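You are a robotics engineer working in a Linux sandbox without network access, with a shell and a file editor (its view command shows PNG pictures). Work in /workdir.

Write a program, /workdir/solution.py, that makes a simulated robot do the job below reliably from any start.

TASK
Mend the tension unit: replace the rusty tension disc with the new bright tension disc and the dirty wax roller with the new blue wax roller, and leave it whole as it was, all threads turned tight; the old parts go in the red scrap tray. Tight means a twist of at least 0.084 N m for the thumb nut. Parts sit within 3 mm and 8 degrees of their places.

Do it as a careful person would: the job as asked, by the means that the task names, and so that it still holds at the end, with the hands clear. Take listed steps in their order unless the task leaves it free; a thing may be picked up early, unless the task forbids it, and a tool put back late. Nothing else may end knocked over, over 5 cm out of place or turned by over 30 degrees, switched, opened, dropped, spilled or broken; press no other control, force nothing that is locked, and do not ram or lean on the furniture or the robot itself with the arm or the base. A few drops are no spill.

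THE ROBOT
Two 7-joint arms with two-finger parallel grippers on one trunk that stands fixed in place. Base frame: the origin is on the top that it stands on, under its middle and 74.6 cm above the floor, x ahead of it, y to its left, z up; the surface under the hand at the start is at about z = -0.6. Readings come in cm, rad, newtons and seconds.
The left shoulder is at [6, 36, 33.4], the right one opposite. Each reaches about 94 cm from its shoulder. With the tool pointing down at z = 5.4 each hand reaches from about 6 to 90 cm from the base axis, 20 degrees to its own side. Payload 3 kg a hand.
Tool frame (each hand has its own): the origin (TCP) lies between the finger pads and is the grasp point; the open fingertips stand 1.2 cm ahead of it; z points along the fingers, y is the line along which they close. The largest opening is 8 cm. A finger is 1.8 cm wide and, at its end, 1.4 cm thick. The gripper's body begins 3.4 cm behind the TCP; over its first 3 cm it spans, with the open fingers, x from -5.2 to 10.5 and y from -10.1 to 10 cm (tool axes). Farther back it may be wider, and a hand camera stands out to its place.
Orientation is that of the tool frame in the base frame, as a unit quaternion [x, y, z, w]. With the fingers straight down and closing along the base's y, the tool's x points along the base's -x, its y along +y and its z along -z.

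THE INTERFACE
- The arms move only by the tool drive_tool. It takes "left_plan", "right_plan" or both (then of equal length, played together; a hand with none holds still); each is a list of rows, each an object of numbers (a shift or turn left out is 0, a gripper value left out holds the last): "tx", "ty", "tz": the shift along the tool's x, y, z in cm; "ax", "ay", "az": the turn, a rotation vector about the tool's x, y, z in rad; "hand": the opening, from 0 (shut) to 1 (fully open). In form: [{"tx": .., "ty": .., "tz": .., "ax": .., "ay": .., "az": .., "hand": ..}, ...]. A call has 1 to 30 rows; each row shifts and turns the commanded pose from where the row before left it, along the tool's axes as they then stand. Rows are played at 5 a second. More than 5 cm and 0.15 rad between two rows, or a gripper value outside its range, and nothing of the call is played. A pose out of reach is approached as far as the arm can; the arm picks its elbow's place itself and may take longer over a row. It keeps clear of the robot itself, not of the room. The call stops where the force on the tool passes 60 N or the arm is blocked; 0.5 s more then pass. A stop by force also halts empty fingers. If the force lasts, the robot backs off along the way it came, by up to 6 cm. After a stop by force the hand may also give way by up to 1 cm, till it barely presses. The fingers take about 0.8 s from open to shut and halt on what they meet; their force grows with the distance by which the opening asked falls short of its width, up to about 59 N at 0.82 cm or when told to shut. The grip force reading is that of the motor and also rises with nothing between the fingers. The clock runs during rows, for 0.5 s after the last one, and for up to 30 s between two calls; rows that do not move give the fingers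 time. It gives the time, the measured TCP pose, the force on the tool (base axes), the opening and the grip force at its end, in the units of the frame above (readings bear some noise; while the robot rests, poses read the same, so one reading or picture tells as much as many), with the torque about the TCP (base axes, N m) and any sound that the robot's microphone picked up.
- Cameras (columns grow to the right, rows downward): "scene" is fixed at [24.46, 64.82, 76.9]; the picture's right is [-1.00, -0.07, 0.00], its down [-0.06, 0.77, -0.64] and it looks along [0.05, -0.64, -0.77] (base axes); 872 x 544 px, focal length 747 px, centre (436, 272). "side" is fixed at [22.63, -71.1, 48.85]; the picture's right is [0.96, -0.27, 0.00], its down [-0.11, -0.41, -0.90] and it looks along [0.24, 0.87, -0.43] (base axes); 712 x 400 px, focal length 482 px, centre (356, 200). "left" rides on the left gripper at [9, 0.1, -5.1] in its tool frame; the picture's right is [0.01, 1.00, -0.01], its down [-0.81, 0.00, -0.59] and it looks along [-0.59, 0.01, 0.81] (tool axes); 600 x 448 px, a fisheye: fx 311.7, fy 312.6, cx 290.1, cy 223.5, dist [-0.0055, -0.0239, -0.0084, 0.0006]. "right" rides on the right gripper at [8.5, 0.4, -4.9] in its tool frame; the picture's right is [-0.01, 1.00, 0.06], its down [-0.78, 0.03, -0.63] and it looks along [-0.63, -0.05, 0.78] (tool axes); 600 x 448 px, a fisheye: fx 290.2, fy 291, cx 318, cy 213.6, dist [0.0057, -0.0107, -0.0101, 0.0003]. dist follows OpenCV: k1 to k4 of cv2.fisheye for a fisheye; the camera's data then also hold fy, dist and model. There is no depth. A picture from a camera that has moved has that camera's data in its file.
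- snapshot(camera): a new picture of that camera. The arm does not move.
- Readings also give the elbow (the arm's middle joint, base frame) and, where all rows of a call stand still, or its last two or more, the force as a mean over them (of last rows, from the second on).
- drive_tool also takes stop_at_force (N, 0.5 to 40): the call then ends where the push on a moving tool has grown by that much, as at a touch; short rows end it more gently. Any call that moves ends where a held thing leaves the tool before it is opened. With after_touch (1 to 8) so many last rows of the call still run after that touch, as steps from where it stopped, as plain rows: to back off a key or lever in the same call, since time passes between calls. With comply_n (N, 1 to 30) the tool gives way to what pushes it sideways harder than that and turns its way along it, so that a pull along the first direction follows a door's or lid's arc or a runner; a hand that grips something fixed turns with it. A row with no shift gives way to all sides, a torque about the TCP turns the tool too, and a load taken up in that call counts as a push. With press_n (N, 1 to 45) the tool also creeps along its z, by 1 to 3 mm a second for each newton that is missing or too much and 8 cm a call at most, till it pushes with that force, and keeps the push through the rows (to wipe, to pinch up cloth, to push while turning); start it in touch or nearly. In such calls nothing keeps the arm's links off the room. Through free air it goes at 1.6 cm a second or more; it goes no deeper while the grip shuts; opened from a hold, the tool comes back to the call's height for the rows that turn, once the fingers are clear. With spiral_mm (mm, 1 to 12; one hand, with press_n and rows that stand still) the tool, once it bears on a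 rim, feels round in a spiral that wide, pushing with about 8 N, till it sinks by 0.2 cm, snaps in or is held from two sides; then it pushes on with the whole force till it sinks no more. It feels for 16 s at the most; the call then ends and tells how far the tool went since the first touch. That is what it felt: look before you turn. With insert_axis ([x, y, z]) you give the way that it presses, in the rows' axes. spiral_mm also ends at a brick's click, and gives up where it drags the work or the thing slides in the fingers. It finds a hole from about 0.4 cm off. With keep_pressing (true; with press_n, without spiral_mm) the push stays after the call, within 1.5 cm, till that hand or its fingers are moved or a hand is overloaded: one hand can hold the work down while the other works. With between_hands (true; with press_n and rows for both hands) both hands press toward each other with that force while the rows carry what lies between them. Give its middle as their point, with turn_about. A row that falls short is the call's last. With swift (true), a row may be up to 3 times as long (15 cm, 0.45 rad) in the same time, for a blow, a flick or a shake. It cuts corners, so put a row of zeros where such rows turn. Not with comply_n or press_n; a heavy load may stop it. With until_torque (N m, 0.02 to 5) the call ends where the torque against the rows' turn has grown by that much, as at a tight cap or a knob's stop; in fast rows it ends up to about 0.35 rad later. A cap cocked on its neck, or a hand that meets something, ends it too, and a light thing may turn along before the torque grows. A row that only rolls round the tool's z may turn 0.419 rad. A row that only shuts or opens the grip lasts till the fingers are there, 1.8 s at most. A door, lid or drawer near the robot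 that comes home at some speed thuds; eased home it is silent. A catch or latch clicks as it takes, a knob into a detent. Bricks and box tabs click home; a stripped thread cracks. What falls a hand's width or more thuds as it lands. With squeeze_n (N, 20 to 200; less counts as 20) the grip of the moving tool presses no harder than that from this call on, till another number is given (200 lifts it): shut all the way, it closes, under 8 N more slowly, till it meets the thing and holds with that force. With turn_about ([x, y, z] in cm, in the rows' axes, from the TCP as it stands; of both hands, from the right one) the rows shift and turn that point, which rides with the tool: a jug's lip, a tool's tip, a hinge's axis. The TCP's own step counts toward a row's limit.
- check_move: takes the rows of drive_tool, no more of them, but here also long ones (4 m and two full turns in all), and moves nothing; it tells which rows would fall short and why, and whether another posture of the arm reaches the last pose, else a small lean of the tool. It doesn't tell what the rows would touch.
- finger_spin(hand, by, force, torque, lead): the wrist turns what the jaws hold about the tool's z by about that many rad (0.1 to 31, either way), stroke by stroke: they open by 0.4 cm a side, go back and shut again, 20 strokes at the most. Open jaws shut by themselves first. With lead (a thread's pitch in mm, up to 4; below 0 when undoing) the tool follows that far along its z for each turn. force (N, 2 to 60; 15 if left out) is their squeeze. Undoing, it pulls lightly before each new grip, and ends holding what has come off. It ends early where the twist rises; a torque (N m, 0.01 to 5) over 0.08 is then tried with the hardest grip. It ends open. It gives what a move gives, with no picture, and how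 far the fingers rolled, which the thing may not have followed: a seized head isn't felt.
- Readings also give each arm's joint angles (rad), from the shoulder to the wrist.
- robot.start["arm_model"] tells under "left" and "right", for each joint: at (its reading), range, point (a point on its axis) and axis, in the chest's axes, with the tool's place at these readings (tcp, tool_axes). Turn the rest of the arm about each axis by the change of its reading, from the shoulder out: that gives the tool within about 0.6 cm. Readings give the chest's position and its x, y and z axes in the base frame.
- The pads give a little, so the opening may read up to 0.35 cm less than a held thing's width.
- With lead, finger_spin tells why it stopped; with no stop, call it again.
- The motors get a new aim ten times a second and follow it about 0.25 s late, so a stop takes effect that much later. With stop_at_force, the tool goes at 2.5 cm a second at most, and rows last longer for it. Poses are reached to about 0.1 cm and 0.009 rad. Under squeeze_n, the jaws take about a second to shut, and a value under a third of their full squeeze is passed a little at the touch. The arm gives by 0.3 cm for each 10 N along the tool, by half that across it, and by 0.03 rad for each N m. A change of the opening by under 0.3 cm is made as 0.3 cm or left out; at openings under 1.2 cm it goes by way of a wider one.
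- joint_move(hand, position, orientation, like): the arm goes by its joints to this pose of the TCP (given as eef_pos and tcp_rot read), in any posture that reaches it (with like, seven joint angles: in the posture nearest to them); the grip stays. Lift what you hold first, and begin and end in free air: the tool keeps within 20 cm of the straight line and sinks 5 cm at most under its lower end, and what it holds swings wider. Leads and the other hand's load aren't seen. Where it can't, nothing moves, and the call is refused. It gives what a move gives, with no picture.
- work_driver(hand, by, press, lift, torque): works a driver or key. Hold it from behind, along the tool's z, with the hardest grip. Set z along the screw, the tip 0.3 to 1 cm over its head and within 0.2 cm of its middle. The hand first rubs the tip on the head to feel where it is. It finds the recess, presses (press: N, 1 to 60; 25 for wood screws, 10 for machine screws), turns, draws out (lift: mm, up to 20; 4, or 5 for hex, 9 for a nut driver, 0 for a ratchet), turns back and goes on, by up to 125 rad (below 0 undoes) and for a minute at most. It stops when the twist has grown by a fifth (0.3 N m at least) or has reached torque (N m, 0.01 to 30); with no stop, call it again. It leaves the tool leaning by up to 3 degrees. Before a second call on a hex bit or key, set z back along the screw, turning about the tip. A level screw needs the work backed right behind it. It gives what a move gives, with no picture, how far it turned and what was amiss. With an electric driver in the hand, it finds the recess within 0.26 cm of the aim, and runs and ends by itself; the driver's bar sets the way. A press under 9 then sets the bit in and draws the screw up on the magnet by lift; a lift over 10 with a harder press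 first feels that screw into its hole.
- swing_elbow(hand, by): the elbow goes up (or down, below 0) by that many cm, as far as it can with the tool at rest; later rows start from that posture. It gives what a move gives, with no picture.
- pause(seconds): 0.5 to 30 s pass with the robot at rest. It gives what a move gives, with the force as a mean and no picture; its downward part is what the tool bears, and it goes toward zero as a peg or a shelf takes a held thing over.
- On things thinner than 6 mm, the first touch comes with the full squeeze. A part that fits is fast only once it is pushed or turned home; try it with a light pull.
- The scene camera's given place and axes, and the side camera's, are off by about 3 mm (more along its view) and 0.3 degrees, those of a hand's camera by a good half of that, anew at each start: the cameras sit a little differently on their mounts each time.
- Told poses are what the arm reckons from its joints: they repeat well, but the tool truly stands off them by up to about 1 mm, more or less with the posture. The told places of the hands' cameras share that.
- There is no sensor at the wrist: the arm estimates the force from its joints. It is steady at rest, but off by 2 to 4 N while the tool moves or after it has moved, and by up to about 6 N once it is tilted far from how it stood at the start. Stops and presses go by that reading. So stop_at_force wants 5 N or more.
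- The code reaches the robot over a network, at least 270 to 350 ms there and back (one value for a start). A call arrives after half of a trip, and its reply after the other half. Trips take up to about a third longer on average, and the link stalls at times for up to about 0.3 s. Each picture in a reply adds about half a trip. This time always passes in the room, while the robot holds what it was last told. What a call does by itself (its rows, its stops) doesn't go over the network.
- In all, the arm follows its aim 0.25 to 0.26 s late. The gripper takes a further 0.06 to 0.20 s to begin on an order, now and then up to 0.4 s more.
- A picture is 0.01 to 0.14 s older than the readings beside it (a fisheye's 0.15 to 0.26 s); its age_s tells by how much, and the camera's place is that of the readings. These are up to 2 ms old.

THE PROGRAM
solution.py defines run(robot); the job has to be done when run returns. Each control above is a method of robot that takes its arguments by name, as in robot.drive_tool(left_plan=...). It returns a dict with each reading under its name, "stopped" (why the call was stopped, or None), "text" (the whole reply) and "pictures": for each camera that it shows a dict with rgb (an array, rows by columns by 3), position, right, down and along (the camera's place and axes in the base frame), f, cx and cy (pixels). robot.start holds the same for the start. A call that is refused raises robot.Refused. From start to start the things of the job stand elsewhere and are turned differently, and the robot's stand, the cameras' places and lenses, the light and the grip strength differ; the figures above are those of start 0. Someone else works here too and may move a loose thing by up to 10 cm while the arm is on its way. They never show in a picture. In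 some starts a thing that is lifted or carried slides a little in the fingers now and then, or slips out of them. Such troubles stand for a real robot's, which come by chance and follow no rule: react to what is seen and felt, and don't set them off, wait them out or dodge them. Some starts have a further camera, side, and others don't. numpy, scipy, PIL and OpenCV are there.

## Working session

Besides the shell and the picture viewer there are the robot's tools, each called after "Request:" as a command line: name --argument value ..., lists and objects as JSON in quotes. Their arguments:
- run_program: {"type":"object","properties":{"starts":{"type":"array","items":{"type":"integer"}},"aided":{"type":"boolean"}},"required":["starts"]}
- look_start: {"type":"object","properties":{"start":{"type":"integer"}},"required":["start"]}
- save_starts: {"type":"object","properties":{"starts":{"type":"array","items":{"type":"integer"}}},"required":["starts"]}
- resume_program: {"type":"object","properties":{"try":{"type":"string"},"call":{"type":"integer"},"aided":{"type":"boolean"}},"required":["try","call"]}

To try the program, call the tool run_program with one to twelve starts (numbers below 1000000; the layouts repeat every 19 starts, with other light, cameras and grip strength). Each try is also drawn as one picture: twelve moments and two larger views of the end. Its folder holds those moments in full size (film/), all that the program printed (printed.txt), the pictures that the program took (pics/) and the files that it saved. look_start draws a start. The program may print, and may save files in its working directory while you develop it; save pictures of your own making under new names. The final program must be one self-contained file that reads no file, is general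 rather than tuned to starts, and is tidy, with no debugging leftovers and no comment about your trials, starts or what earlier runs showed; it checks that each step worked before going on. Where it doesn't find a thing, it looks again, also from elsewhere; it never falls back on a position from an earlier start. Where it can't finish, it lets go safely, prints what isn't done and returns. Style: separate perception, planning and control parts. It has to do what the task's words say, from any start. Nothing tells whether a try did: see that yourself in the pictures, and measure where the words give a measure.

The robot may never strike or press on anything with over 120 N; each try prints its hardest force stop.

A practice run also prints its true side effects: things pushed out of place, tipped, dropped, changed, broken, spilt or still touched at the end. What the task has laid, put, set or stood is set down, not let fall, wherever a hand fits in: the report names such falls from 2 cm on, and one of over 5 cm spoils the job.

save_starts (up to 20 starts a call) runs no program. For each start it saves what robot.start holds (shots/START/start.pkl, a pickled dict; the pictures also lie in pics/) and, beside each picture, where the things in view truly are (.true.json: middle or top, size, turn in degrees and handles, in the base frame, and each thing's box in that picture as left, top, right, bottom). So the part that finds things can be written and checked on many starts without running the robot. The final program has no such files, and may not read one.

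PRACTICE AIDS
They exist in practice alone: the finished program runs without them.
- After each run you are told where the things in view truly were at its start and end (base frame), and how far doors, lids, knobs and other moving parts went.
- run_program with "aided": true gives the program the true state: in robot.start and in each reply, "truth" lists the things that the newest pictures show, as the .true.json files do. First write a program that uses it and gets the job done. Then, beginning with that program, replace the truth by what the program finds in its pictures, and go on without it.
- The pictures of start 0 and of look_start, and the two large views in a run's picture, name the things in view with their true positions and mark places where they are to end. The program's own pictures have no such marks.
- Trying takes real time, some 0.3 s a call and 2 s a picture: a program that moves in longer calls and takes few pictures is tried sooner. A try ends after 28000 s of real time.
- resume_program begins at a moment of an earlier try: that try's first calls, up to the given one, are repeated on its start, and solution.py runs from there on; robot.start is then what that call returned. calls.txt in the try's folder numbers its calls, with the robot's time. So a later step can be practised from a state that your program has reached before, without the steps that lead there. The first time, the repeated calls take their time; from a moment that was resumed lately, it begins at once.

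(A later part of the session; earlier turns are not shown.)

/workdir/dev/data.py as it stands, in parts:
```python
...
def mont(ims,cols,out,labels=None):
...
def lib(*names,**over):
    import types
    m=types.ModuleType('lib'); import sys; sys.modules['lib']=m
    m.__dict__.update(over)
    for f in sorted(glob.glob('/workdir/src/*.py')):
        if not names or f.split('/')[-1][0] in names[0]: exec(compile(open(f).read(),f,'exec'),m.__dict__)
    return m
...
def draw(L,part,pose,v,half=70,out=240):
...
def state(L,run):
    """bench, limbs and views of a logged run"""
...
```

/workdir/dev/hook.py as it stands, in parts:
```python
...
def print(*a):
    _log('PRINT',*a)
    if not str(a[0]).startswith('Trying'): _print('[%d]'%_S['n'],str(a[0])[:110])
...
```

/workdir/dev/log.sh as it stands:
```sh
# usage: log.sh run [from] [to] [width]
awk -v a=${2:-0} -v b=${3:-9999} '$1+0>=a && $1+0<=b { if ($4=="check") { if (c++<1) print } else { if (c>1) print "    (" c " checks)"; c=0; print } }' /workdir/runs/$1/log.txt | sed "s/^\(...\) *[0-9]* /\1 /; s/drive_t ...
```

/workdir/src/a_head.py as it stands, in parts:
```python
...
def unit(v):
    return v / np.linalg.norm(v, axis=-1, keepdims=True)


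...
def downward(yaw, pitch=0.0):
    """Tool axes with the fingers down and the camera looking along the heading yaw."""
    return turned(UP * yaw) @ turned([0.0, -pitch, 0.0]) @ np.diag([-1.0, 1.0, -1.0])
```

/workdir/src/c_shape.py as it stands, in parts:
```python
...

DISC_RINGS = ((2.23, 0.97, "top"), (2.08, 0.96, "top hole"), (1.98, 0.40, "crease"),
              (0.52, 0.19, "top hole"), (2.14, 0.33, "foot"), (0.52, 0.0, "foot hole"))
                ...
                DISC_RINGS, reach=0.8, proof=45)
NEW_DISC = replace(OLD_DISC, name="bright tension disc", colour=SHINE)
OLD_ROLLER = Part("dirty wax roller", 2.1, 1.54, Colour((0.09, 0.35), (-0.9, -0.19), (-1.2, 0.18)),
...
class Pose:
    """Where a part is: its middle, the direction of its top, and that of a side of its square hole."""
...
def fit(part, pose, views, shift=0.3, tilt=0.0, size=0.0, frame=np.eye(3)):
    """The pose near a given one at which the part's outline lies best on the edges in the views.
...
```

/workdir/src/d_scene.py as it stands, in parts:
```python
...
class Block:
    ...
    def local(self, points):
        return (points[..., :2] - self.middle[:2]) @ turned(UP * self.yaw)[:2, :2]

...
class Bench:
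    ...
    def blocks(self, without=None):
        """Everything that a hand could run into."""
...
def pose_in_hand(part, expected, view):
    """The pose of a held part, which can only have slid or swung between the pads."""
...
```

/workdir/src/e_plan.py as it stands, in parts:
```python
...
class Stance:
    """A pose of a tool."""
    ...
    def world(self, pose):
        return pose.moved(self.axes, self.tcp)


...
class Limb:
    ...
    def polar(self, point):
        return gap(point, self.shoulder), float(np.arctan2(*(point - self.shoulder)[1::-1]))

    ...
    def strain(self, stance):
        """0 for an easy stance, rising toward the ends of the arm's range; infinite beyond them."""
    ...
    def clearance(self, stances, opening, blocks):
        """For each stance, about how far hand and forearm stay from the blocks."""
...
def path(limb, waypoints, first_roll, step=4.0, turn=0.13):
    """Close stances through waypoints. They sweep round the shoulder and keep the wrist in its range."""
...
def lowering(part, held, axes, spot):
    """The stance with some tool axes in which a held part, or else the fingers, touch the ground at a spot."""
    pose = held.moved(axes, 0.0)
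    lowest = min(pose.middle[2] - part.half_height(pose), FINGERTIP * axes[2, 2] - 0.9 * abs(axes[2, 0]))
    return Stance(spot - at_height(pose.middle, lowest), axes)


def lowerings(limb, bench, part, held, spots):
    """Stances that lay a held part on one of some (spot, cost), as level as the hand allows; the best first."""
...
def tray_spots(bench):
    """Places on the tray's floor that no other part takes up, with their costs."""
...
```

```bash
cd /workdir; cat > /tmp/a.py <<'E'
import sys; sys.path.insert(0,'dev')
from data import *
L=lib()
np.set_printoptions(precision=2,suppress=True)
for s in (40,30,29,21,34,23):
    b,limbs,V=state(L,'032_start%d'%s)
    b.parts.pop(L.OLD_ROLLER,None)
    print(s,b.tray,b.table,{k.name:v.middle for k,v in b.parts.items() if k is L.OLD_DISC})
    sp=L.tray_spots(b); print(len(sp),[ (p,c) for p,c in sp][:2])
    held=L.Pose(np.array([-0.03,0.01,0.61]),np.array([-0.02,0,-1.]),scale=b.scale)
    limb=limbs['right']
    st=L.lowerings(limb,b,L.OLD_ROLLER,held,sp); print(len(st))
    for spot,_ in sp[:2]:
        S=[L.lowering(L.OLD_ROLLER,held,L.downward(y),spot) for y in L.YAWS]
        print(np.array([limb.strain(s) for s in S]), limb.polar(spot)); print(limb.clearance(S,5.2,b.blocks()))
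E
python /tmp/a.py
```

```text
40 Block(middle=array([ 32.73, -24.66,   0.  ]), top=np.float64(2.7763563614544906), half=(8.107003211975098, 6.535491943359375), yaw=np.float64(1.6373644933430571), rounding=0.0, slope=0.0) -0.1236436385455093 {'rusty tension disc': array([ 32.48, -20.6 ,   0.81])}
9 [(array([ 32.91, -27.45,   0.28]), 0.0), (array([ 34.41, -27.35,   0.28]), 1.5)]
0
[inf inf inf inf inf inf inf inf inf inf inf inf inf inf inf inf inf inf
 inf inf inf inf inf inf] (28.227818179140556, 0.30794024269106823)
[-0.15 -0.19 -0.02  0.47  0.77  0.49  0.49  0.49  0.49  0.49  0.21 -0.13
 -0.13 -0.16  0.02  0.49  0.77  0.49  0.49  0.49  0.49  0.49  0.23 -0.13]
[inf inf inf inf inf inf inf inf inf inf inf inf inf inf inf inf inf inf
 inf inf inf inf inf inf] (29.68649992489777, 0.295861976582883)
[-0.15 -0.19 -0.02  0.47 -0.05 -0.2  -0.3  -0.29 -0.29  0.2   0.21 -0.13
 -0.13 -0.16  0.02  0.49 -0.06 -0.2  -0.29 -0.26 -0.25  0.26  0.23 -0.13]
30 Block(middle=array([ 30.95, -17.45,   0.  ]), top=np.float64(2.600970214656756), half=(8.691726684570312, 6.678733825683594), yaw=np.float64(1.2387368904850586), rounding=0.0, slope=0.0) -0.29902978534324376 {'rusty tension disc': array([ 31.92, -14.66,   0.68])}
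6 [(array([ 30.04, -20.09,   0.1 ]), 0.0), (array([ 31.46, -20.58,   0.1 ]), 1.5)]
0
[inf inf inf inf inf inf inf inf inf inf inf inf inf inf inf inf inf inf
 inf inf inf inf inf inf] (28.829935592684755, 0.5848784758084873)
[-0.43  0.21  0.91  0.65  0.48  0.48  0.48  0.91  0.48 -0.18 -0.54 -0.43
 -0.48  0.14  0.97  0.65  0.48  0.48  0.48  0.91  0.49 -0.22 -0.53 -0.39]
[inf inf inf inf inf inf inf inf inf inf inf inf inf inf inf inf inf inf
 inf inf inf inf inf inf] (29.76613705602926, 0.5448688522998133)
[-0.22 -0.24  0.37 -0.13 -0.29 -0.28 -0.27  0.07  0.48  0.48 -0.03 -0.35
 -0.23 -0.29  0.31 -0.13 -0.3  -0.26 -0.23  0.12  0.48  0.48 -0.06 -0.34]
29 Block(middle=array([ 28.55, -15.74,   0.  ]), top=np.float64(2.1349698416563077), half=(8.373080253601074, 6.718419075012207), yaw=np.float64(1.6373644933430571), rounding=0.0, slope=0.0) -0.7650301583436923 {'rusty tension disc': array([ 28.42, -12.85,   0.32])}
6 [(array([ 28.74, -18.53,  -0.37]), 0.0), (array([ 30.23, -18.43,  -0.37]), 1.5)]
0
[inf inf inf inf inf inf inf inf inf inf inf inf inf inf inf inf inf inf
 inf inf inf inf inf inf] (28.702975496339633, 0.6543908450179206)
[-0.44 -0.54 -0.28  0.46  0.96  0.53  0.46  0.46  0.67  0.59  0.14 -0.49
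 -0.44 -0.57 -0.29  0.46  0.96  0.53  0.46  0.46  0.67  0.62  0.08 -0.5 ]
[inf inf inf inf inf inf inf inf inf inf inf inf inf inf inf inf inf inf
 inf inf inf inf inf inf] (29.96274942107784, 0.6266252819136529)
[-0.33 -0.29 -0.37 -0.12  0.14 -0.22 -0.24 -0.28 -0.11  0.39  0.46  0.14
 -0.32 -0.29 -0.4  -0.19  0.12 -0.22 -0.22 -0.25 -0.06  0.44  0.46  0.14]
21 Block(middle=array([ 32.71, -24.72,   0.  ]), top=np.float64(2.764292956599673), half=(8.118319511413574, 6.554845809936523), yaw=np.float64(1.6295521477360124), rounding=0.0, slope=0.0) -0.1357070434003269 {'rusty tension disc': array([ 32.49, -20.64,   0.7 ])}
9 [(array([ 32.88, -27.52,   0.26]), 0.0), (array([ 34.37, -27.43,   0.26]), 1.5)]
0
[inf inf inf inf inf inf inf inf inf inf inf inf inf inf inf inf inf inf
 inf inf inf inf inf inf] (28.1952859444086, 0.3059347942696198)
[-0.13 -0.18  0.    0.49  0.77  0.49  0.49  0.49  0.52  0.49  0.21 -0.12
 -0.12 -0.15  0.05  0.49  0.77  0.49  0.49  0.49  0.52  0.49  0.22 -0.12]
[inf inf inf inf inf inf inf inf inf inf inf inf inf inf inf inf inf inf
 inf inf inf inf inf inf] (29.651966999312606, 0.29355740807519287)
[-0.13 -0.18  0.    0.49 -0.04 -0.22 -0.29 -0.26 -0.26  0.24  0.21 -0.12
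 -0.12 -0.15  0.05  0.49 -0.06 -0.22 -0.28 -0.23 -0.22  0.3   0.22 -0.12]
34 Block(middle=array([ 33.13, -16.13,   0.  ]), top=np.float64(2.6330217385234955), half=(8.30665397644043, 6.133796691894531), yaw=np.float64(1.4801364643342012), rounding=0.0, slope=0.0) -0.2669782614765044 {'rusty tension disc': array([ 33.37, -13.46,   0.63])}
6 [(array([ 32.87, -18.91,   0.13]), 0.0), (array([ 34.37, -19.05,   0.13]), 1.5)]
48
[0.26 0.19 0.13 0.17 0.24 0.3  0.37 0.43 0.5  0.56 0.62 0.69 0.75 0.82
 1.14  inf  inf  inf  inf  inf 0.86 0.53 0.39 0.32] (31.860294527392256, 0.5657579820113475)
[-0.72 -0.7   0.1   0.6   0.49  0.49  0.49  0.49  0.49  0.41 -0.51 -0.84
 -0.72 -0.75  0.04  0.64  0.49  0.49  0.49  0.49  0.49  0.35 -0.55 -0.83]
[0.13 0.07 0.   0.06 0.13 0.19 0.26 0.32 0.39 0.45 0.52 0.59 0.65 0.73
 1.06  inf  inf  inf  inf  inf 0.71 0.38 0.27 0.2 ] (33.061245595931645, 0.5380656924818159)
[-0.63 -0.52 -0.52 -0.22 -0.28 -0.24 -0.26 -0.27 -0.17  0.24  0.17 -0.32
 -0.65 -0.52 -0.57 -0.24 -0.27 -0.25 -0.28 -0.29 -0.22  0.3   0.18 -0.36]
23 Block(middle=array([ 36.32, -14.75,   0.  ]), top=np.float64(2.109063074226565), half=(8.902138710021973, 6.994536876678467), yaw=np.float64(1.304544266811189), rounding=0.0, slope=0.0) -0.7909369257734351 {'rusty tension disc': array([ 37.12, -12.08,   0.11])}
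6 [(array([ 35.58, -17.45,  -0.39]), 0.0), (array([ 37.03, -17.84,  -0.39]), 1.5)]
96
[0.14 0.07 0.01 0.06 0.12 0.19 0.25 0.32 0.38 0.45 0.51 0.58 0.65 0.71
 1.03  inf  inf  inf  inf  inf 0.73 0.41 0.27 0.21] (34.89681624920269, 0.5604532912669674)
[-0.75 -0.12  0.87  1.08  0.75  0.78  0.74  1.08  0.73 -0.25 -0.79 -0.71
 -0.79 -0.18  0.81  1.08  0.75  0.78  0.74  1.08  0.67 -0.29 -0.79 -0.68]
[0.13 0.07 0.   0.06 0.13 0.2  0.26 0.33 0.39 0.46 0.52 0.59 0.65 0.74
 1.07  inf  inf  inf  inf  inf 0.7  0.37 0.26 0.2 ] (35.92972269004673, 0.5297341724384811)
[-0.5  -0.57  0.02  0.29  0.02  0.08  0.01  0.27  0.51  0.51 -0.09 -0.61
 -0.53 -0.62 -0.04  0.27  0.03  0.1   0.04  0.32  0.51  0.51 -0.14 -0.61]
```

```bash
cd /workdir; ls runs/018_start29; grep -h "stretch" runs/018_start29/*.py 2>/dev/null; sh dev/log.sh 032_start41 112 160 170
```

```text
calls.txt
film
film.png
log.txt
pics
printed.txt
solution.py
state.pkl
        stretch, to_neighbour = gap(wrist, self.shoulder), gap(wrist, self.shoulder * [1, -1, 1])
        if spare < 0.3 or not 26 < stretch < 76 or to_neighbour < 17:
        return (0.25 * abs(roll) + max(0.8 - spare, 0) + 0.1 * max(abs(stretch - 52) - 19, 0)
112 > reach_for right bright disc S([17.57 26.45 1.16] yaw1.83 z[-0.06 0.21])
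113 . r {9} [17.77 25.89 12.34] F [-1.5 1.9 0.3] Tz 0.02 w 6.05 q7 -0.218 
114 . r {17 saf: 10} [17.72 25.94 3.88] F [-0.2 1.1 1.6] Tz -0.05 w 5.55 q7 -0.133 
116 . r {8 saf: 6.0} [17.61 26.25 1.79] F [-1.6 -0.3 2.9] Tz -0.05 w 5.55 q7 -0.14 
117 . r {6 saf: 6.0} [17.54 26.46 1.15] F [-2.1 0.6 1.8] Tz -0.08 w 5.55 q7 -0.117 
117 = reach_for P([17.51 26.64 0.28] ax[-0. -0. 1.] q0.59 e68) TRUE [17.5 26.6 0.2] t0 y-59.0 @117
117 > take right bright disc
118 . r {3 squeeze_n: 30} [17.53 26.46 1.15] F [-2.2 0.6 2.0] Tz -0.09 w 4.06 q7 -0.117 
119 . r {7} [17.57 26.18 12.17] F [-1.7 0.3 3.1] Tz -0.11 w 4.06 q7 -0.199 
120 = in_hand bright disc was [0.02 0. 0.88] now P([-0.2 -0.01 1.07] ax[-0.19 -0.02 -0.98] q0.51 e56) TRUE [-0.01 0.02 0.98] t0
122 . r {12} [35.75 12.8 12.29] F [-0.7 1.1 1.5] Tz 0.0 w 4.06 q7 0.227 
122 > line_up right S([35.77 12.77 5.99] yaw1.05 z[0.11 0.16])
123 . r {3} [35.78 12.76 10.86] F [-0.1 1.6 1.6] Tz 0.01 w 4.06 q7 0.236 
124 = in_hand bright disc was [-0.2 -0.01 1.07] now P([-0.52 -0.03 1.29] ax[-0.17 -0.01 -0.99] q0.49 e52) TRUE [ 0.03 -0.02 0.97] t2
125 . r {2} [35.6 12.43 11.13] F [0.2 2.5 -0.5] Tz -0.05 w 4.06 q7 0.209 
126 = in_hand bright disc was [-0.52 -0.03 1.29] now P([-0.58 -0.02 1.32] ax[-0.17 -0.01 -0.99] q0.48 e49) TRUE [0.01 0.09 0.93] t3
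127 . r {4} [35.54 12.47 10.4] F [-1.5 0.5 2.1] Tz -0.02 w 4.06 q7 0.22 
127 = line_up S([35.57 12.43 6.19] yaw1.05 z[0.09 0.14]) TRUE [35.6 12.6 9.4] t3 y-103.0 @127
128 . r {7 saf: 6.0} [35.63 12.45 9.63] F [-1.5 0.4 2.4] Tz 0.02 w 4.06 q7 0.232 row 7: touch 
130 . r {16 saf: 6.0} [35.64 12.48 9.63] F [-1.2 0.6 2.6] Tz -0.06 w 4.06 q7 0.232 row 3: touch 
131 = thread_on 6.19 TRUE [35.7 12.6 8.7] t3 y-104.0 @131
132 . r {5 press_n: 8 spiral_mm: 2} [35.59 12.35 9.63] F [2.4 -0.5 11.6] Tz -0.08 w 4.06 q7 0.269 {the right tool went since the first touch: [-0.07 -0.14 0.0]}
133 . r {4} [35.34 12.37 9.63] F [1.8 2.7 6.2] Tz -0.09 w 4.06 q7 0.246 
134 . r {2} [35.3 12.32 9.45] F [-1.8 1.1 0.2] Tz -0.11 w 5.16 q7 0.243 
135 . r {3} [35.1 12.03 12.11] F [0.0 1.1 0.6] Tz -0.09 w 5.16 q7 0.206 
136 = pose_on_finger bright disc P([35.95 12.52 10.89] ax[0.04 0. 1. ] q0.11 e-16) TRUE [31.2 11.2 1.7] t126 y49.0 @136
137 . r {3} [34.97 11.81 13.58] F [0.6 -0.4 1.3] Tz -0.01 w 5.16 q7 0.183 
137 > check_seat bright disc
137 > inspect_post bright disc
139 . r {4} [34.43 10.52 12.26] F [-1.7 1.1 1.5] Tz -0.04 w 7.96 q7 0.147 
142 . r {13} [38.18 11.03 12.26] F [-1.6 1.0 0.9] Tz -0.05 w 7.96 q7 -1.112 
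143 = pose_on_post bright disc P([36.01 13.13 5.05] ax[0.01 0.02 1. ] q0.16 e-8) TRUE [31.2 11.2 1.7] t126 y49.0 @143
143 PRINT Trying again: the bright disc does not sit in its place.
143 > install bright disc
143 > thread_on bright disc
143 > inspect bright disc [35.77 13.04 8.43]
145 . r {17} [37.47 16.22 12.26] F [0.1 0.7 2.5] Tz -0.06 w 7.96 q7 0.112 
146 = pose_at bright disc P([35.95 12.92 5.94] ax[-0.1 0.15 0.98] q0.46 e46) TRUE [31.2 11.2 1.7] t126 y49.0 @146
146 = pose_at bright disc P([24.3 13.36 -1.21] ax[ 0.32 0.13 -0.94] q0.46 e27) TRUE [31.2 11.2 1.7] t126 y49.0 @146
146 = pose_at bright disc P([40.48 27.71 1.58] ax[0.01 0.74 0.67] q0.27 e15) TRUE [31.2 11.2 1.7] t126 y49.0 @146
146 = pose_at bright disc P([31.24 11.26 1.65] ax[ 0.81 -0.01 -0.59] q0.47 e28) TRUE [31.2 11.2 1.7] t126 y49.0 @146
148 . r {4} [32.92 14.47 12.18] F [-1.3 1.1 1.7] Tz 0.07 w 7.96 q7 0.162 
151 . r {7} [29.77 8.69 12.31] F [1.1 1.4 0.6] Tz 0.05 w 7.96 q7 0.164 
152 = pose_at bright disc P([31.25 11.23 1.78] ax[ 0.81 -0.02 -0.59] q0.54 e35) TRUE [31.2 11.2 1.7] t126 y49.0 @152
152 > inspect_post bright disc
154 . r {4} [34.46 10.5 12.27] F [-1.5 0.3 0.3] Tz -0.14 w 7.96 q7 0.133 
157 . r {13} [38.13 11.02 12.2] F [0.1 2.2 3.1] Tz -0.02 w 7.96 q7 -1.124 
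158 = pose_on_post bright disc P([36. 13.15 5.03] ax[-0.01 0.01 1. ] q0.14 e-11) TRUE [31.2 11.2 1.7] t126 y49.0 @158
158 > inspect bright disc [35.77 13.04 8.43]
160 . r {17} [37.44 16.34 12.22] F [1.3 -0.7 0.4] Tz -0.02 w 7.96 q7 0.106 
```

```bash
cd /workdir; cat > /tmp/a.py <<'E'
import sys; sys.path.insert(0,'dev')
from data import *
L=lib()
np.set_printoptions(precision=2,suppress=True)
b,limbs,V=state(L,'032_start41')
print(b.scale,V[120].mount.shift,V[120].mount.turn,V[120].rec['truth']['bright tension disc'])
ims=[];lab=[]
for n in (120,124,126):
    v=V[n]; st=L.Stance(v.tcp,v.axes); t=v.rec['truth']['bright tension disc']
    tr=L.Pose(st.world(L.Pose(np.array([0.0,0,0.93]))).middle,st.axes@L.unit(np.array([-0.22,0,-0.975])),scale=b.scale)
    a=L.fit(L.NEW_DISC,tr,[v],0.05,0.02)
    c=L.pose_in_hand(L.NEW_DISC,tr,v)
    for p in (None,a,c):
        ims.append(draw(L,L.NEW_DISC if p else L.replace(L.NEW_DISC,rings=((2.2,0.9,'top hole'),)),p or tr,v,100,420)); lab.append('' if not p else '%d %s q%.2f'%(n,st.local(p).middle,p.score))
mont(ims,3,'v/t.png',lab)
E
python /tmp/a.py
```

```text
0.9550678697596421 [ 0.04 -0.03  0.1 ] [-0.  0.  0.] {'name': 'bright tension disc', 'centre': [17.5, 26.4, 11.2], 'size': [4.3, 4.3, 0.9], 'yaw': -59.0, 'tilt': 0, 'foot_top_z': [10.8, 11.7], 'n': 120}
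```

View /workdir/v/t.png

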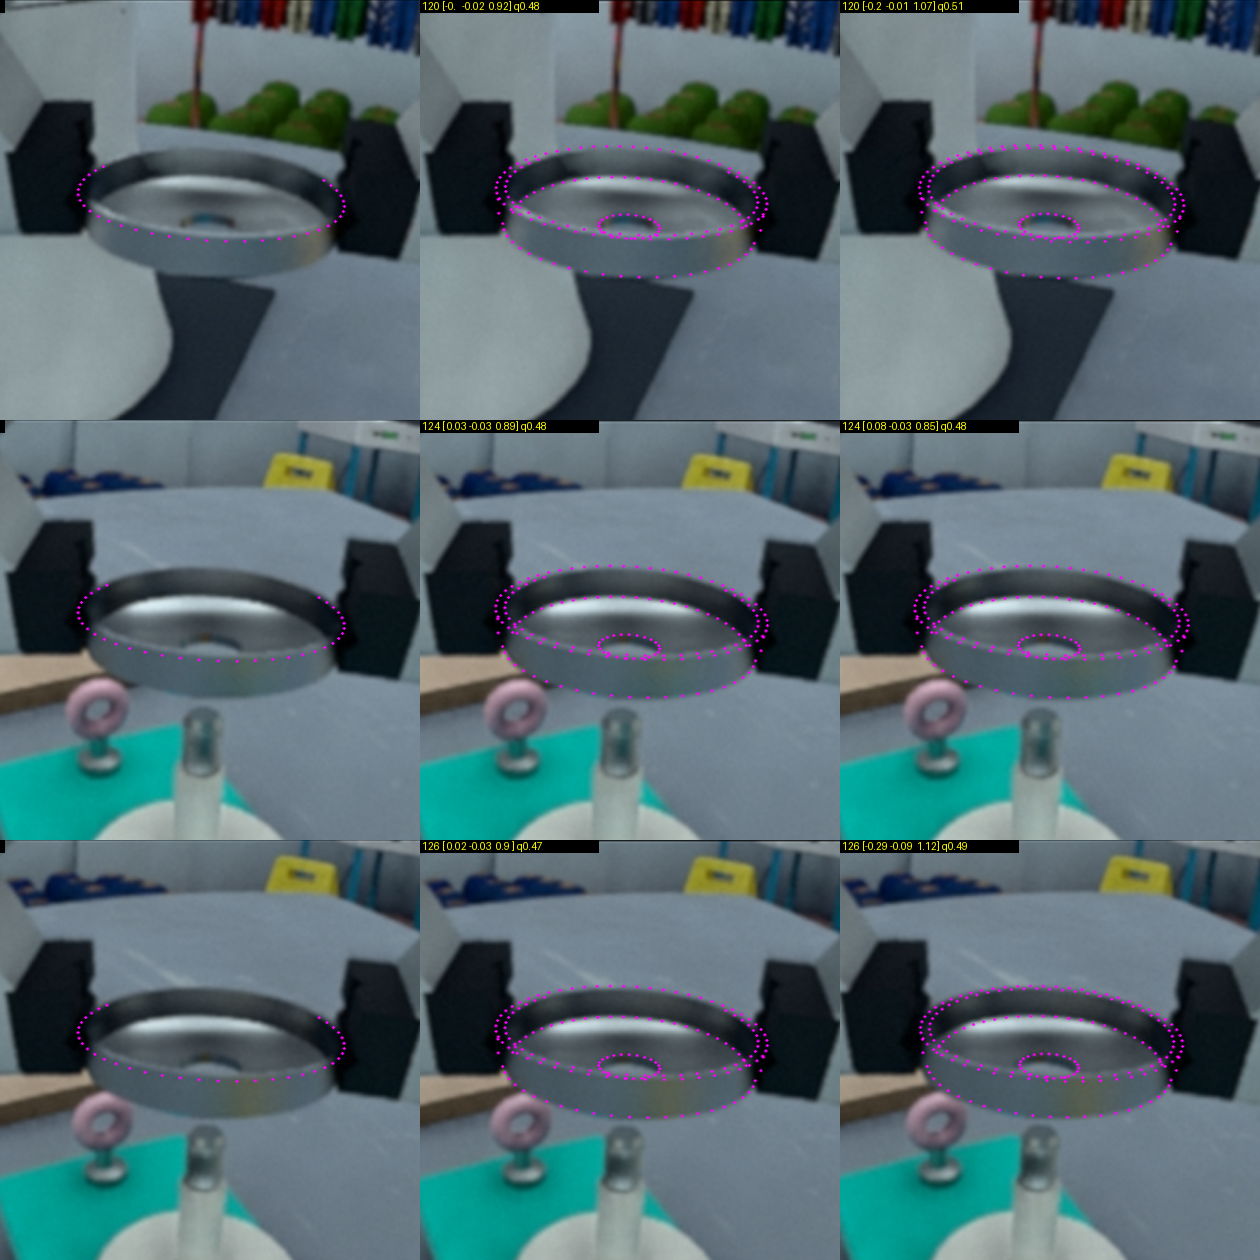

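```bash
cd /workdir; cat > dev/t_inhand.py <<'E'
import re,glob,sys,numpy as np
np.set_printoptions(precision=2,suppress=True,linewidth=200)
arr=lambda s:np.array(s.split(),float)
def holds(pats):
    out=[]
    for f in sorted(sum([glob.glob('/workdir/runs/%s_start*/log.txt'%p) for p in pats],[])):
        run=f.split('/')[-2]; cur=None
        for l in open(f):
            if '> take ' in l or '> hand_over' in l: cur=dict(run=run,hand='left' if 'take left' in l else 'right',looks=[]); out.append(cur)
            m=re.search(r'^ *(\d+).*= in_hand (.*) was \[(.*?)\] now P\(\[(.*?)\] ax\[(.*?)\] q([\d.]+) e(-?\d+)\) TRUE \[(.*?)\] t(\d+)',l)
            if m and cur is not None:
                cur['part']=m[2]; cur['looks'].append(dict(n=int(m[1]),was=arr(m[3]),now=arr(m[4]),ax=arr(m[5]),q=float(m[6]),true=arr(m[8]),t=int(m[9])))
    return [h for h in out if h['looks']]
if __name__=='__main__':
    H=holds(sys.argv[1:])
    for part in sorted({h['part'] for h in H}):
        for hand in ('right','left'):
            hs=[h for h in H if h['part']==part and h['hand']==hand]
            if not hs: continue
            g=np.array([h['looks'][0]['was']-np.mean([l['true'] for l in h['looks'][:3]],0) for h in hs])
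            e=np.array([l['now']-l['true'] for h in hs for l in h['looks']])
            print(part,hand,len(hs),'grasp err',np.median(g,0),np.percentile(abs(g),90,axis=0),'| fit err',np.median(e,0),np.percentile(abs(e),90,axis=0),abs(e).max(0))
    for h in H:
        d=[l['true']-h['looks'][0]['was'] for l in h['looks']]
        if max(np.linalg.norm(x) for x in d)>0.33: print(h['run'],h['hand'],h['part'],[(l['n'],str(x[[0,2]]),round(l['ax'][0].item(),2)) for l,x in zip(h['looks'],d)][:5])
E
python dev/t_inhand.py 015 016 017 018 032 | cut -c1-230
```

```text
blue wax roller right 38 grasp err [-0.   -0.   -0.02] [0.08 0.07 0.09] | fit err [-0.04 -0.03 -0.01] [0.17 0.1  0.11] [1.07 0.16 0.9 ]
blue wax roller left 10 grasp err [-0.05  0.01  0.05] [0.19 0.06 0.17] | fit err [-0.17  0.04  0.2 ] [0.28 0.16 0.32] [0.36 0.2  0.57]
bright tension disc right 29 grasp err [-0.01  0.   -0.03] [0.09 0.07 0.12] | fit err [ 0.03  0.   -0.06] [0.17 0.12 0.17] [0.59 0.22 0.39]
bright tension disc left 13 grasp err [0.01 0.01 0.01] [0.14 0.04 0.2 ] | fit err [-0.05  0.06  0.18] [0.22 0.14 0.29] [0.28 0.22 0.55]
dirty wax roller right 24 grasp err [0. 0. 0.] [0.08 0.04 0.09] | fit err [-0.02 -0.02 -0.04] [0.1  0.08 0.11] [0.13 0.1  0.15]
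retaining cap right 46 grasp err [-0.    0.   -0.01] [0.12 0.06 0.13] | fit err [-0.13  0.    0.02] [0.21 0.08 0.1 ] [0.25 0.15 0.16]
rusty tension disc right 27 grasp err [ 0.01  0.01 -0.03] [0.08 0.05 0.09] | fit err [-0.03  0.   -0.01] [0.11 0.07 0.12] [0.14 0.11 0.15]
tension weight right 56 grasp err [-0.01 -0.    0.03] [0.12 0.06 0.12] | fit err [-0.1  -0.02  0.04] [0.19 0.08 0.13] [0.3  0.17 0.38]
thumb nut right 75 grasp err [ 0.    0.   -0.03] [0.09 0.06 0.15] | fit err [-0.05 -0.01  0.01] [0.15 0.07 0.13] [0.35 0.15 0.22]
016_start25 right thumb nut [(44, '[-0.05  0.29]', 0.02), (48, '[-0.1   0.72]', 0.02)]
016_start25 right blue wax roller [(414, '[0.   0.48]', -0.01), (417, '[0.01 0.48]', -0.01), (420, '[0.01 0.57]', -0.01), (424, '[-0.03  1.02]', 0.01), (428, '[-0.04  1.02]', -0.01)]
016_start28 right retaining cap [(458, '[ 0.34 -0.26]', -0.08), (462, '[ 0.36 -0.24]', -0.08)]
016_start28 right retaining cap [(491, '[ 0.29 -0.21]', -0.05), (495, '[ 0.25 -0.18]', -0.05)]
016_start28 right retaining cap [(524, '[ 0.29 -0.25]', -0.06), (528, '[ 0.25 -0.23]', -0.06)]
016_start28 right retaining cap [(557, '[ 0.29 -0.17]', -0.06), (561, '[ 0.38 -0.17]', -0.05)]
018_start30 right thumb nut [(45, '[0.12 0.46]', -0.0), (49, '[0.   0.31]', -0.01)]
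018_start33 left bright tension disc [(107, '[ 0.1  -0.42]', 0.08), (110, '[ 0.14 -0.38]', 0.09)]
032_start30 right thumb nut [(46, '[0.03 0.32]', -0.0), (50, '[-0.11  0.27]', 0.01)]
032_start42 left bright tension disc [(121, '[0.37 0.05]', 0.0), (124, '[0.34 0.09]', 0.0)]
032_start43 right tension weight [(157, '[0.22 0.17]', -0.12), (161, '[0.21 0.18]', -0.13), (166, '[0.21 0.26]', -0.13)]
```

```bash
cd /workdir; sh dev/log.sh 032_start43 186 310 175 | grep -v "^... \. r {[0-9]*} .* w [78]\.[0-9]* q7" | grep -v "> inspect\|= pose_at\|> thread_on\|> install"
```

```text
188 = inspect (P([23.78 15.99 -0.32] ax[ 0. -0. 1.] q0.78 e37),(V185,V188)) TRUE [23.8 16.0 -0.4] t0 y-103.0 @188
189 > reach_for right thumb nut S([23.78 15.99 0.51] yaw0.79 z[-0. 0.])
190 . r {7} [23.76 16.01 11.79] F [-0.5 0.8 -2.0] Tz -0.04 w 6.4 q7 0.588 
191 . r {17 saf: 10} [23.79 16.03 3.31] F [0.4 1.4 -0.1] Tz 0.08 w 4.1 q7 0.641 
193 . r {8 saf: 6.0} [23.82 15.88 1.08] F [-0.9 0.7 0.2] Tz 0.1 w 4.1 q7 0.653 
194 . r {5 saf: 6.0} [23.82 15.95 0.57] F [-0.3 -0.2 -0.8] Tz 0.06 w 4.1 q7 0.67 
194 = reach_for P([23.79 15.95 -0.32] ax[ 0. -0. 1.] q0.72 e34) TRUE [23.8 16.0 -0.4] t0 y-103.0 @194
194 > take right thumb nut
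195 . r {3 squeeze_n: 40} [23.82 15.95 0.57] F [-0.1 -0.1 -0.6] Tz 0.07 w 2.66 q7 0.67 
196 . r {7} [23.79 16.02 11.86] F [-0.7 0.4 -2.1] Tz -0.09 w 2.66 q7 0.59 
197 = in_hand thumb nut was [ 0.02 -0. 0.89] now P([-0.12 -0.02 1.04] ax[-0.02 -0.01 -1. ] q0.55 e24) TRUE [0.06 0.02 0.97] t0
199 . r {7} [34.81 15.94 11.89] F [-0.5 0.2 -1.3] Tz 0.0 w 2.66 q7 0.171 
199 > line_up right S([34.8 15.95 8.34] yaw1.05 z[0.01 0.01])
200 . r {3} [34.8 15.91 10.65] F [0.4 -0.5 -0.7] Tz 0.1 w 2.66 q7 0.171 
201 = in_hand thumb nut was [-0.12 -0.02 1.04] now P([-0.13 -0.02 1.04] ax[-0.01 -0.01 -1. ] q0.57 e25) TRUE [ 0.01 -0.03 0.94] t1
202 . r {4} [34.84 15.99 10.05] F [0.2 0.0 -0.3] Tz -0.02 w 2.66 q7 0.182 
202 = line_up S([34.8 15.95 8.34] yaw1.05 z[0.01 0. ]) TRUE [34.8 15.9 9.1] t1 y-88.0 @202
203 . r {7 saf: 6.0} [34.81 15.91 9.31] F [0.1 0.1 3.0] Tz 0.05 w 2.66 q7 0.187 
204 . r {6 saf: 6.0} [34.81 15.92 9.31] F [-1.9 0.7 -0.9] Tz -0.02 w 2.66 q7 0.185 row 2: touch 
205 = thread_on 8.34 TRUE [34.8 15.9 8.4] t1 y-88.0 @205
206 . finger_spin r {by: 25 force: 20 lead: 1.2 torque: 0.35} [34.72 15.86 9.03] F [0.2 0.1 -1.2] Tz -0.06 w 0.0 q7 -0.677 the grip shut on nothing {fingers rolled: 2.269 stro
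207 . finger_spin r {by: 25 force: 20 lead: 1.2 torque: 0.35} [34.72 15.86 9.03] F [0.3 0.1 -1.4] Tz -0.06 w 0.0 q7 -0.677 the jaws are shut and hold nothing {fingers rolled: 
208 . finger_spin r {by: 25 force: 20 lead: 1.2 torque: 0.35} [34.72 15.86 9.03] F [0.4 0.0 -1.2] Tz -0.06 w 0.0 q7 -0.677 the jaws are shut and hold nothing {fingers rolled: 
209 . finger_spin r {by: 25 force: 20 lead: 1.2 torque: 0.35} [34.72 15.86 9.03] F [0.1 0.1 -1.3] Tz -0.07 w 0.0 q7 -0.677 the jaws are shut and hold nothing {fingers rolled: 
210 . finger_spin r {by: 25 force: 20 lead: 1.2 torque: 0.35} [34.72 15.86 9.03] F [0.3 0.1 -1.2] Tz -0.07 w 0.0 q7 -0.677 the jaws are shut and hold nothing {fingers rolled: 
211 . finger_spin r {by: 25 force: 20 lead: 1.2 torque: 0.35} [34.72 15.86 9.03] F [0.4 0.2 -1.3] Tz -0.07 w 0.0 q7 -0.677 the jaws are shut and hold nothing {fingers rolled: 
212 . r {2} [34.71 15.86 9.03] F [0.3 0.0 -1.4] Tz -0.07 w 4.0 q7 -0.677 
213 . r {3} [34.66 15.8 11.88] F [0.2 0.2 -2.0] Tz -0.2 w 4.0 q7 -0.695 
213 PRINT Trying again: the thumb nut did not get tight.
222 = pose_on_post thumb nut P([34.88 16.02 7.09] ax[-0.01 -0.09 1. ] q0.00 e0) TRUE [27.7 -1.9 -0.4] t0 y-131.0 @222
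231 = pose_on_post thumb nut P([34.87 16. 7.06] ax[-0.04 -0.04 1. ] q0.00 e0) TRUE [27.7 -1.9 -0.4] t0 y-131.0 @231
233 . l {7} [38.01 48.02 28.01] F [-0.7 0.6 -0.6] Tz 0.23 w 8.0 q7 -0.199 
235 . l {9} [37.99 21.89 28.06] F [-1.4 0.0 -1.5] Tz 0.07 w 8.0 q7 0.239 
237 . l {12} [35.92 57.9 36.05] F [-0.4 -0.2 0.2] Tz -0.02 w 8.0 q7 -0.433 
241 = likely_places thumb nut ([27.61 -1.5 -0.32],[ 9.92 43.65 -0.32],[15. 43.45 -0.32]) TRUE [27.7 -1.9 -0.4] t0 y-131.0 @241
247 = inspect (P([27.75 -1.92 -0.32] ax[-0. -0. 1.] q0.79 e38),(V244,V247)) TRUE [27.7 -1.9 -0.4] t0 y-131.0 @247
248 > reach_for right thumb nut S([27.75 -1.92 0.51] yaw1.05 z[0. 0.])
249 . r {3} [27.75 -1.84 11.95] F [0.5 0.5 -3.1] Tz -0.22 w 5.18 q7 -0.035 
250 . r {18 saf: 10} [27.72 -1.87 3.28] F [-1.3 -0.7 -0.8] Tz -0.06 w 4.19 q7 0.042 
252 . r {8 saf: 6.0} [27.75 -1.93 1.12] F [0.0 0.2 -2.4] Tz 0.02 w 4.19 q7 0.058 
253 . r {6 saf: 6.0} [27.77 -1.9 0.49] F [0.0 1.9 -0.1] Tz -0.03 w 4.19 q7 0.054 
253 = reach_for P([27.75 -1.91 -0.32] ax[-0. 0. 1.] q0.76 e36) TRUE [27.7 -1.9 -0.4] t0 y-131.0 @253
253 > take right thumb nut
254 . r {3 squeeze_n: 40} [27.77 -1.9 0.5] F [0.0 1.8 -0.3] Tz -0.03 w 2.62 q7 0.054 
255 . r {7} [27.81 -1.95 11.89] F [-0.3 1.9 -2.7] Tz -0.12 w 2.62 q7 -0.044 
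256 = in_hand thumb nut was [0.02 0. 0.81] now P([-0.19 0.01 0.99] ax[-0. -0. -1.] q0.53 e22) TRUE [ 0.07 -0.06 0.81] t0
258 . r {10} [34.85 15.9 11.85] F [-1.8 0.9 -0.7] Tz 0.01 w 2.62 q7 0.066 
258 > line_up right S([34.8 15.89 8.3 ] yaw1.05 z[ 0. -0.])
259 . r {3} [34.82 15.91 10.61] F [0.3 1.1 -2.2] Tz 0.09 w 2.62 q7 0.086 
260 = in_hand thumb nut was [-0.19 0.01 0.99] now P([-0.18 -0.02 0.99] ax[-0. -0. -1.] q0.59 e26) TRUE [0. 0. 0.84] t0
261 . r {4} [34.84 15.87 9.93] F [-1.3 0.8 -0.4] Tz -0.07 w 2.62 q7 0.075 
261 = line_up S([34.79 15.91 8.29] yaw1.05 z[0. 0.]) TRUE [34.8 15.9 9.1] t0 y-131.0 @261
262 . r {6 saf: 6.0} [34.77 15.85 9.25] F [-0.1 -0.3 0.2] Tz -0.1 w 2.62 q7 0.077 row 6: touch 
264 . r {6 saf: 6.0} [34.83 15.93 9.26] F [0.7 0.0 -1.1] Tz 0.06 w 2.62 q7 0.077 row 3: touch 
265 = thread_on 8.29 TRUE [34.7 15.9 8.4] t0 y-131.0 @265
266 . finger_spin r {by: 25 force: 20 lead: 1.2 torque: 0.35} [34.89 15.95 8.9] F [-1.4 0.5 0.1] Tz -0.07 w 0.7 q7 -0.682 the grip shut on nothing {fingers rolled: 2.269 strok
267 . finger_spin r {by: 25 force: 20 lead: 1.2 torque: 0.35} [34.88 15.96 8.9] F [-0.6 -0.9 -1.9] Tz -0.05 w 1.41 q7 -0.654 the twist at the wrist rose to the torque asked fo
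268 . finger_spin r {by: 3 force: 40 lead: 1.2 torque: 0.35} [34.87 15.98 8.89] F [0.7 0.8 -1.7] Tz -0.03 w 1.38 q7 -0.628 the twist at the wrist rose to the torque asked for 
269 . r {2} [34.87 15.99 8.89] F [0.7 0.7 -1.6] Tz -0.03 w 4.0 q7 -0.628 
270 . r {3} [34.91 15.95 11.9] F [0.2 -0.5 -2.2] Tz -0.07 w 4.0 q7 -0.648 
270 > check_seat thumb nut
276 = pose_on_post thumb nut P([34.86 16.01 7.05] ax[ 0.01 -0.05 1. ] q0.00 e0) TRUE [49.3 0.2 -0.4] t180 y-6.0 @276
276 PRINT Trying again: the thumb nut does not sit in its place.
285 = inspect (P([49.21 0.26 -0.32] ax[0. 0. 1.] q0.79 e36),(V282,V285)) TRUE [49.3 0.2 -0.4] t180 y-6.0 @285
286 > reach_for right thumb nut S([49.21 0.26 0.51] yaw0.26 z[-0. -0.])
287 . r {17} [49.25 0.31 11.81] F [0.0 0.4 -2.4] Tz -0.1 w 5.6 q7 0.438 
288 . r {18 saf: 10} [49.25 0.23 3.42] F [0.7 0.5 -1.6] Tz -0.16 w 4.1 q7 0.435 
290 . r {8 saf: 6.0} [49.26 0.25 1.1] F [0.3 0.5 -1.8] Tz 0.09 w 4.1 q7 0.435 
291 . r {5 saf: 6.0} [49.23 0.27 0.6] F [0.0 -0.3 -1.2] Tz 0.04 w 4.1 q7 0.436 
291 = reach_for P([49.24 0.22 -0.32] ax[ 0. -0. 1.] q0.70 e32) TRUE [49.3 0.2 -0.4] t180 y-6.0 @291
291 > take right thumb nut
292 . r {3 squeeze_n: 40} [49.22 0.27 0.59] F [0.0 -0.4 -1.1] Tz 0.05 w 2.62 q7 0.436 
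293 . r {7} [49.18 0.23 11.82] F [0.5 0.3 -3.2] Tz -0.08 w 2.62 q7 0.438 
294 = in_hand thumb nut was [0.01 0. 0.92] now P([-0.29 -0.01 1.1 ] ax[ 0. 0. -1.] q0.66 e31) TRUE [-0.05 0.02 0.94] t180
295 . r {2} [49.18 0.24 11.81] F [0.7 0.3 -3.4] Tz -0.08 w 2.62 q7 0.438 
296 . r {2} [49.17 0.23 11.92] F [0.2 0.4 -2.6] Tz -0.09 w 2.62 q7 0.44 
296 > lay_aside right
297 = in_hand thumb nut was [-0.29 -0.01 1.1 ] now P([-0.26 -0.02 1.08] ax[-0.01 0. -1. ] q0.64 e30) TRUE [-0.02 0.02 0.93] t180
299 . r {15} [23.67 15.9 11.89] F [1.2 0.8 -1.2] Tz 0.0 w 2.62 q7 0.559 
300 = in_hand thumb nut was [-0.26 -0.02 1.08] now P([-0.29 -0.03 1.11] ax[ 0. 0. -1.] q0.59 e26) TRUE [-0.02 -0.04 0.89] t180
301 . r {5} [23.75 15.82 4.18] F [-0.8 1.3 -1.3] Tz 0.03 w 2.62 q7 0.602 
302 . r {11 saf: 6.0} [23.68 15.87 1.62] F [0.0 -0.1 -1.0] Tz 0.06 w 2.62 q7 0.63 
303 . r {16 saf: 6.0} [23.69 15.9 0.61] F [0.5 -0.4 -0.2] Tz 0.06 w 2.62 q7 0.635 row 13: touch 
305 . r {2} [23.69 15.9 0.6] F [0.5 -0.3 -0.8] Tz 0.06 w 3.74 q7 0.635 
306 . r {3} [23.61 15.86 3.11] F [0.0 0.2 -2.5] Tz -0.19 w 3.74 q7 0.625 
307 = pose_on_finger thumb nut P([23.42 16.4 1.98] ax[ 0. -0.02 1. ] q0.14 e-4) TRUE [23.7 15.9 -0.3] t180 y24.0 @304
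308 . r {6} [23.61 15.84 11.86] F [0.3 0.6 -2.7] Tz -0.02 w 3.74 q7 0.569 
308 PRINT Trying again: the thumb nut did not go on its post as it was held.
```

```bash
cd /workdir; cat > solution.py <<'E'
import numpy as np
def run(robot):
    last=[None]
    def show(tag):
        r=robot.snapshot(camera='right')
        t=[t for t in r.get('truth') or [] if isinstance(t,dict) and t['name']=='thumb nut']
        l=last[0]
        print(tag,t[0]['centre'] if t else None,t[0]['tilt'] if t else None,l['time_s'],l['right_eef_pos'],l['right_wrist_force'],l['right_joint angles'][6],l['stopped'],{k:v for k,v in l.items() if not k.startswith(('left','right','chest','text','truth','pictures','stop','time'))})
    def d(rows,**k): last[0]=robot.drive_tool(right_plan=rows,**k)
    d([{}]); show('start')
    d([{}]*5,press_n=8,spiral_mm=3); show('spiral'); print(last[0]['text'][:400])
    d([{'tz':-0.08}]*4); show('ease')
    d([{}]*5,press_n=8,spiral_mm=3); show('spiral'); print(last[0]['text'][:400])
    for k in range(3):
        d([{'az':0.2}]*4,press_n=5); show('turn')
        d([{'tz':-0.08}]*8,stop_at_force=11); show('pull')
        d([{'tz':0.08}]*8,stop_at_force=6); show('down')
E
```

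```text
(no output)
```

Request:
resume_program --try "032_start43" --call 205 --aided true

```text
start 43: the program ran to its end; ended at 615 s after 26 calls; force stops 0; side effects: tu nut is still touched; picture: runs/033_start43/film.png
truly, at the start (base frame, cm): bed disc middle [34.9, 16.1, 3.6], turned -89.0 degrees; bright tension disc middle [33.6, 31.0, 0.4], turned 47.0 degrees; tension weight middle [34.9, 16.1, 5.2], turned -89.0 degrees; blue wax roller middle [46.3, 40.3, -0.2], turned 166.0 degrees; thumb nut middle [34.9, 16.1, 7.3], turned -89.0 degrees; retaining cap middle [35.1, 6.5, 5.9], turned -89.0 degrees; rusty tension disc middle [34.9, 16.1, 4.5], turned -89.0 degrees; dirty wax roller middle [35.1, 6.5, 4.1], turned -89.0 degrees; scrap top [38.2, -19.3, -0.5], turned -76.0 degrees; leaflet middle [61.7, 4.8, 13.3], turned -77.0 degrees; red scrap tray middle [38.2, -19.3, 0.5], turned -76.0 degrees
truly, at the end (base frame, cm): bed disc middle [34.9, 16.1, 3.6], turned -91.0 degrees; bright tension disc middle [34.9, 16.1, 4.5], turned 48.0 degrees; tension weight middle [34.9, 16.1, 5.2], turned -89.0 degrees; blue wax roller middle [46.3, 40.3, -0.2], turned 166.0 degrees; thumb nut middle [34.9, 16.1, 7.9], turned 136.0 degrees; retaining cap middle [35.1, 6.5, 5.9], turned -89.0 degrees; rusty tension disc middle [37.6, -16.8, -0.1], turned -87.0 degrees; dirty wax roller middle [35.1, 6.5, 4.1], turned -89.0 degrees; scrap top [38.3, -19.3, -0.5], turned -76.0 degrees; leaflet middle [61.7, 4.8, 13.3], turned -77.0 degrees; red scrap tray middle [38.3, -19.3, 0.5], turned -76.0 degrees
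.8]
right_eef_pos: [34.89, 16.11, 8.87]
right_tcp_rot:
ease [34.9, 16.1, 8.2] 0 585.8 [34.91, 16.12, 9.18] [-0.3, 0.6, -1.3] 0.187 None {}
spiral [34.9, 16.1, 7.9] 1 592.0 [34.91, 16.06, 8.88] [-0.5, 1.0, -1.6] 0.183 stopped in row 5 (right hand): it sank and bears again, or is held from two sides; the commanded pose is now the measured one {'the right tool went since the first touch': [-0.03, -0.08, 0.01]}
time_s: 592.0
left_eef_pos: [35.94, 58.02, 35.89]
left_tcp_rot: [-0.001, 1.0, 0.0, -0.003]
left_wrist_force: [0.1, -0.6, -1.0]
left_mean force: [0.15, -0.58, -1.05]
left_ft_torque: [0.04, 0.05, 0.12]
left_gripper_width: 8.0
left_grasp_force: 0.0
left_joint angles: [-0.227, -0.607, -0.358, 2.545, -0.22, 1.187, -0.44]
left_elbow: [-6.01, 36.2, 63.8]
right_eef_pos: [34.91, 16.06, 8.88]
right_tcp_rot:
turn [34.9, 16.1, 7.9] 0 594.1 [34.94, 16.06, 8.86] [-1.1, 1.3, 3.1] 0.904 None {}
pull [34.9, 16.1, 7.9] 0 597.4 [34.94, 16.06, 8.86] [-0.6, 3.2, -2.3] 0.908 stopped in row 8 (right hand): the force on the tool changed by as much as was asked; the commanded pose now lies on the row's line, as far along as the tool got {}
down [34.9, 16.1, 7.9] 0 599.6 [34.94, 16.06, 8.86] [-0.4, 1.6, -0.9] 0.906 stopped in row 4 (right hand): the force on the tool changed by as much as was asked; the commanded pose now lies on the row's line, as far along as the tool got {}
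turn [34.9, 16.1, 7.9] 0 601.7 [34.94, 16.01, 8.83] [-0.5, -0.8, 5.0] 1.599 None {}
pull [34.9, 16.1, 7.9] 0 605.1 [34.93, 16.02, 8.84] [1.7, 2.2, -1.0] 1.599 stopped in row 8 (right hand): the force on the tool changed by as much as was asked; the commanded pose now lies on the row's line, as far along as the tool got {}
down [34.9, 16.1, 7.9] 0 607.5 [34.93, 16.02, 8.83] [2.6, 3.6, 0.1] 1.599 stopped in row 5 (right hand): the force on the tool changed by as much as was asked; the commanded pose now lies on the row's line, as far along as the tool got {}
turn [34.9, 16.1, 7.9] 0 609.6 [34.88, 15.99, 8.8] [-1.1, -1.2, 5.6] 2.091 None {}
pull [34.9, 16.1, 7.9] 0 612.6 [34.89, 16.0, 8.8] [-0.9, 0.3, -2.5] 1.974 stopped in row 8 (right hand): the force on the tool changed by as much as was asked; the commanded pose now lies on the row's line, as far along as the tool got {}
down [34.9, 16.1, 7.9] 1 614.6 [34.88, 16.0, 8.8] [1.7, 1.8, -1.5] 1.977 stopped in row 3 (right hand): the force on the tool changed by as much as was asked; the commanded pose now lies on the row's line, as far along as the tool got {}
```

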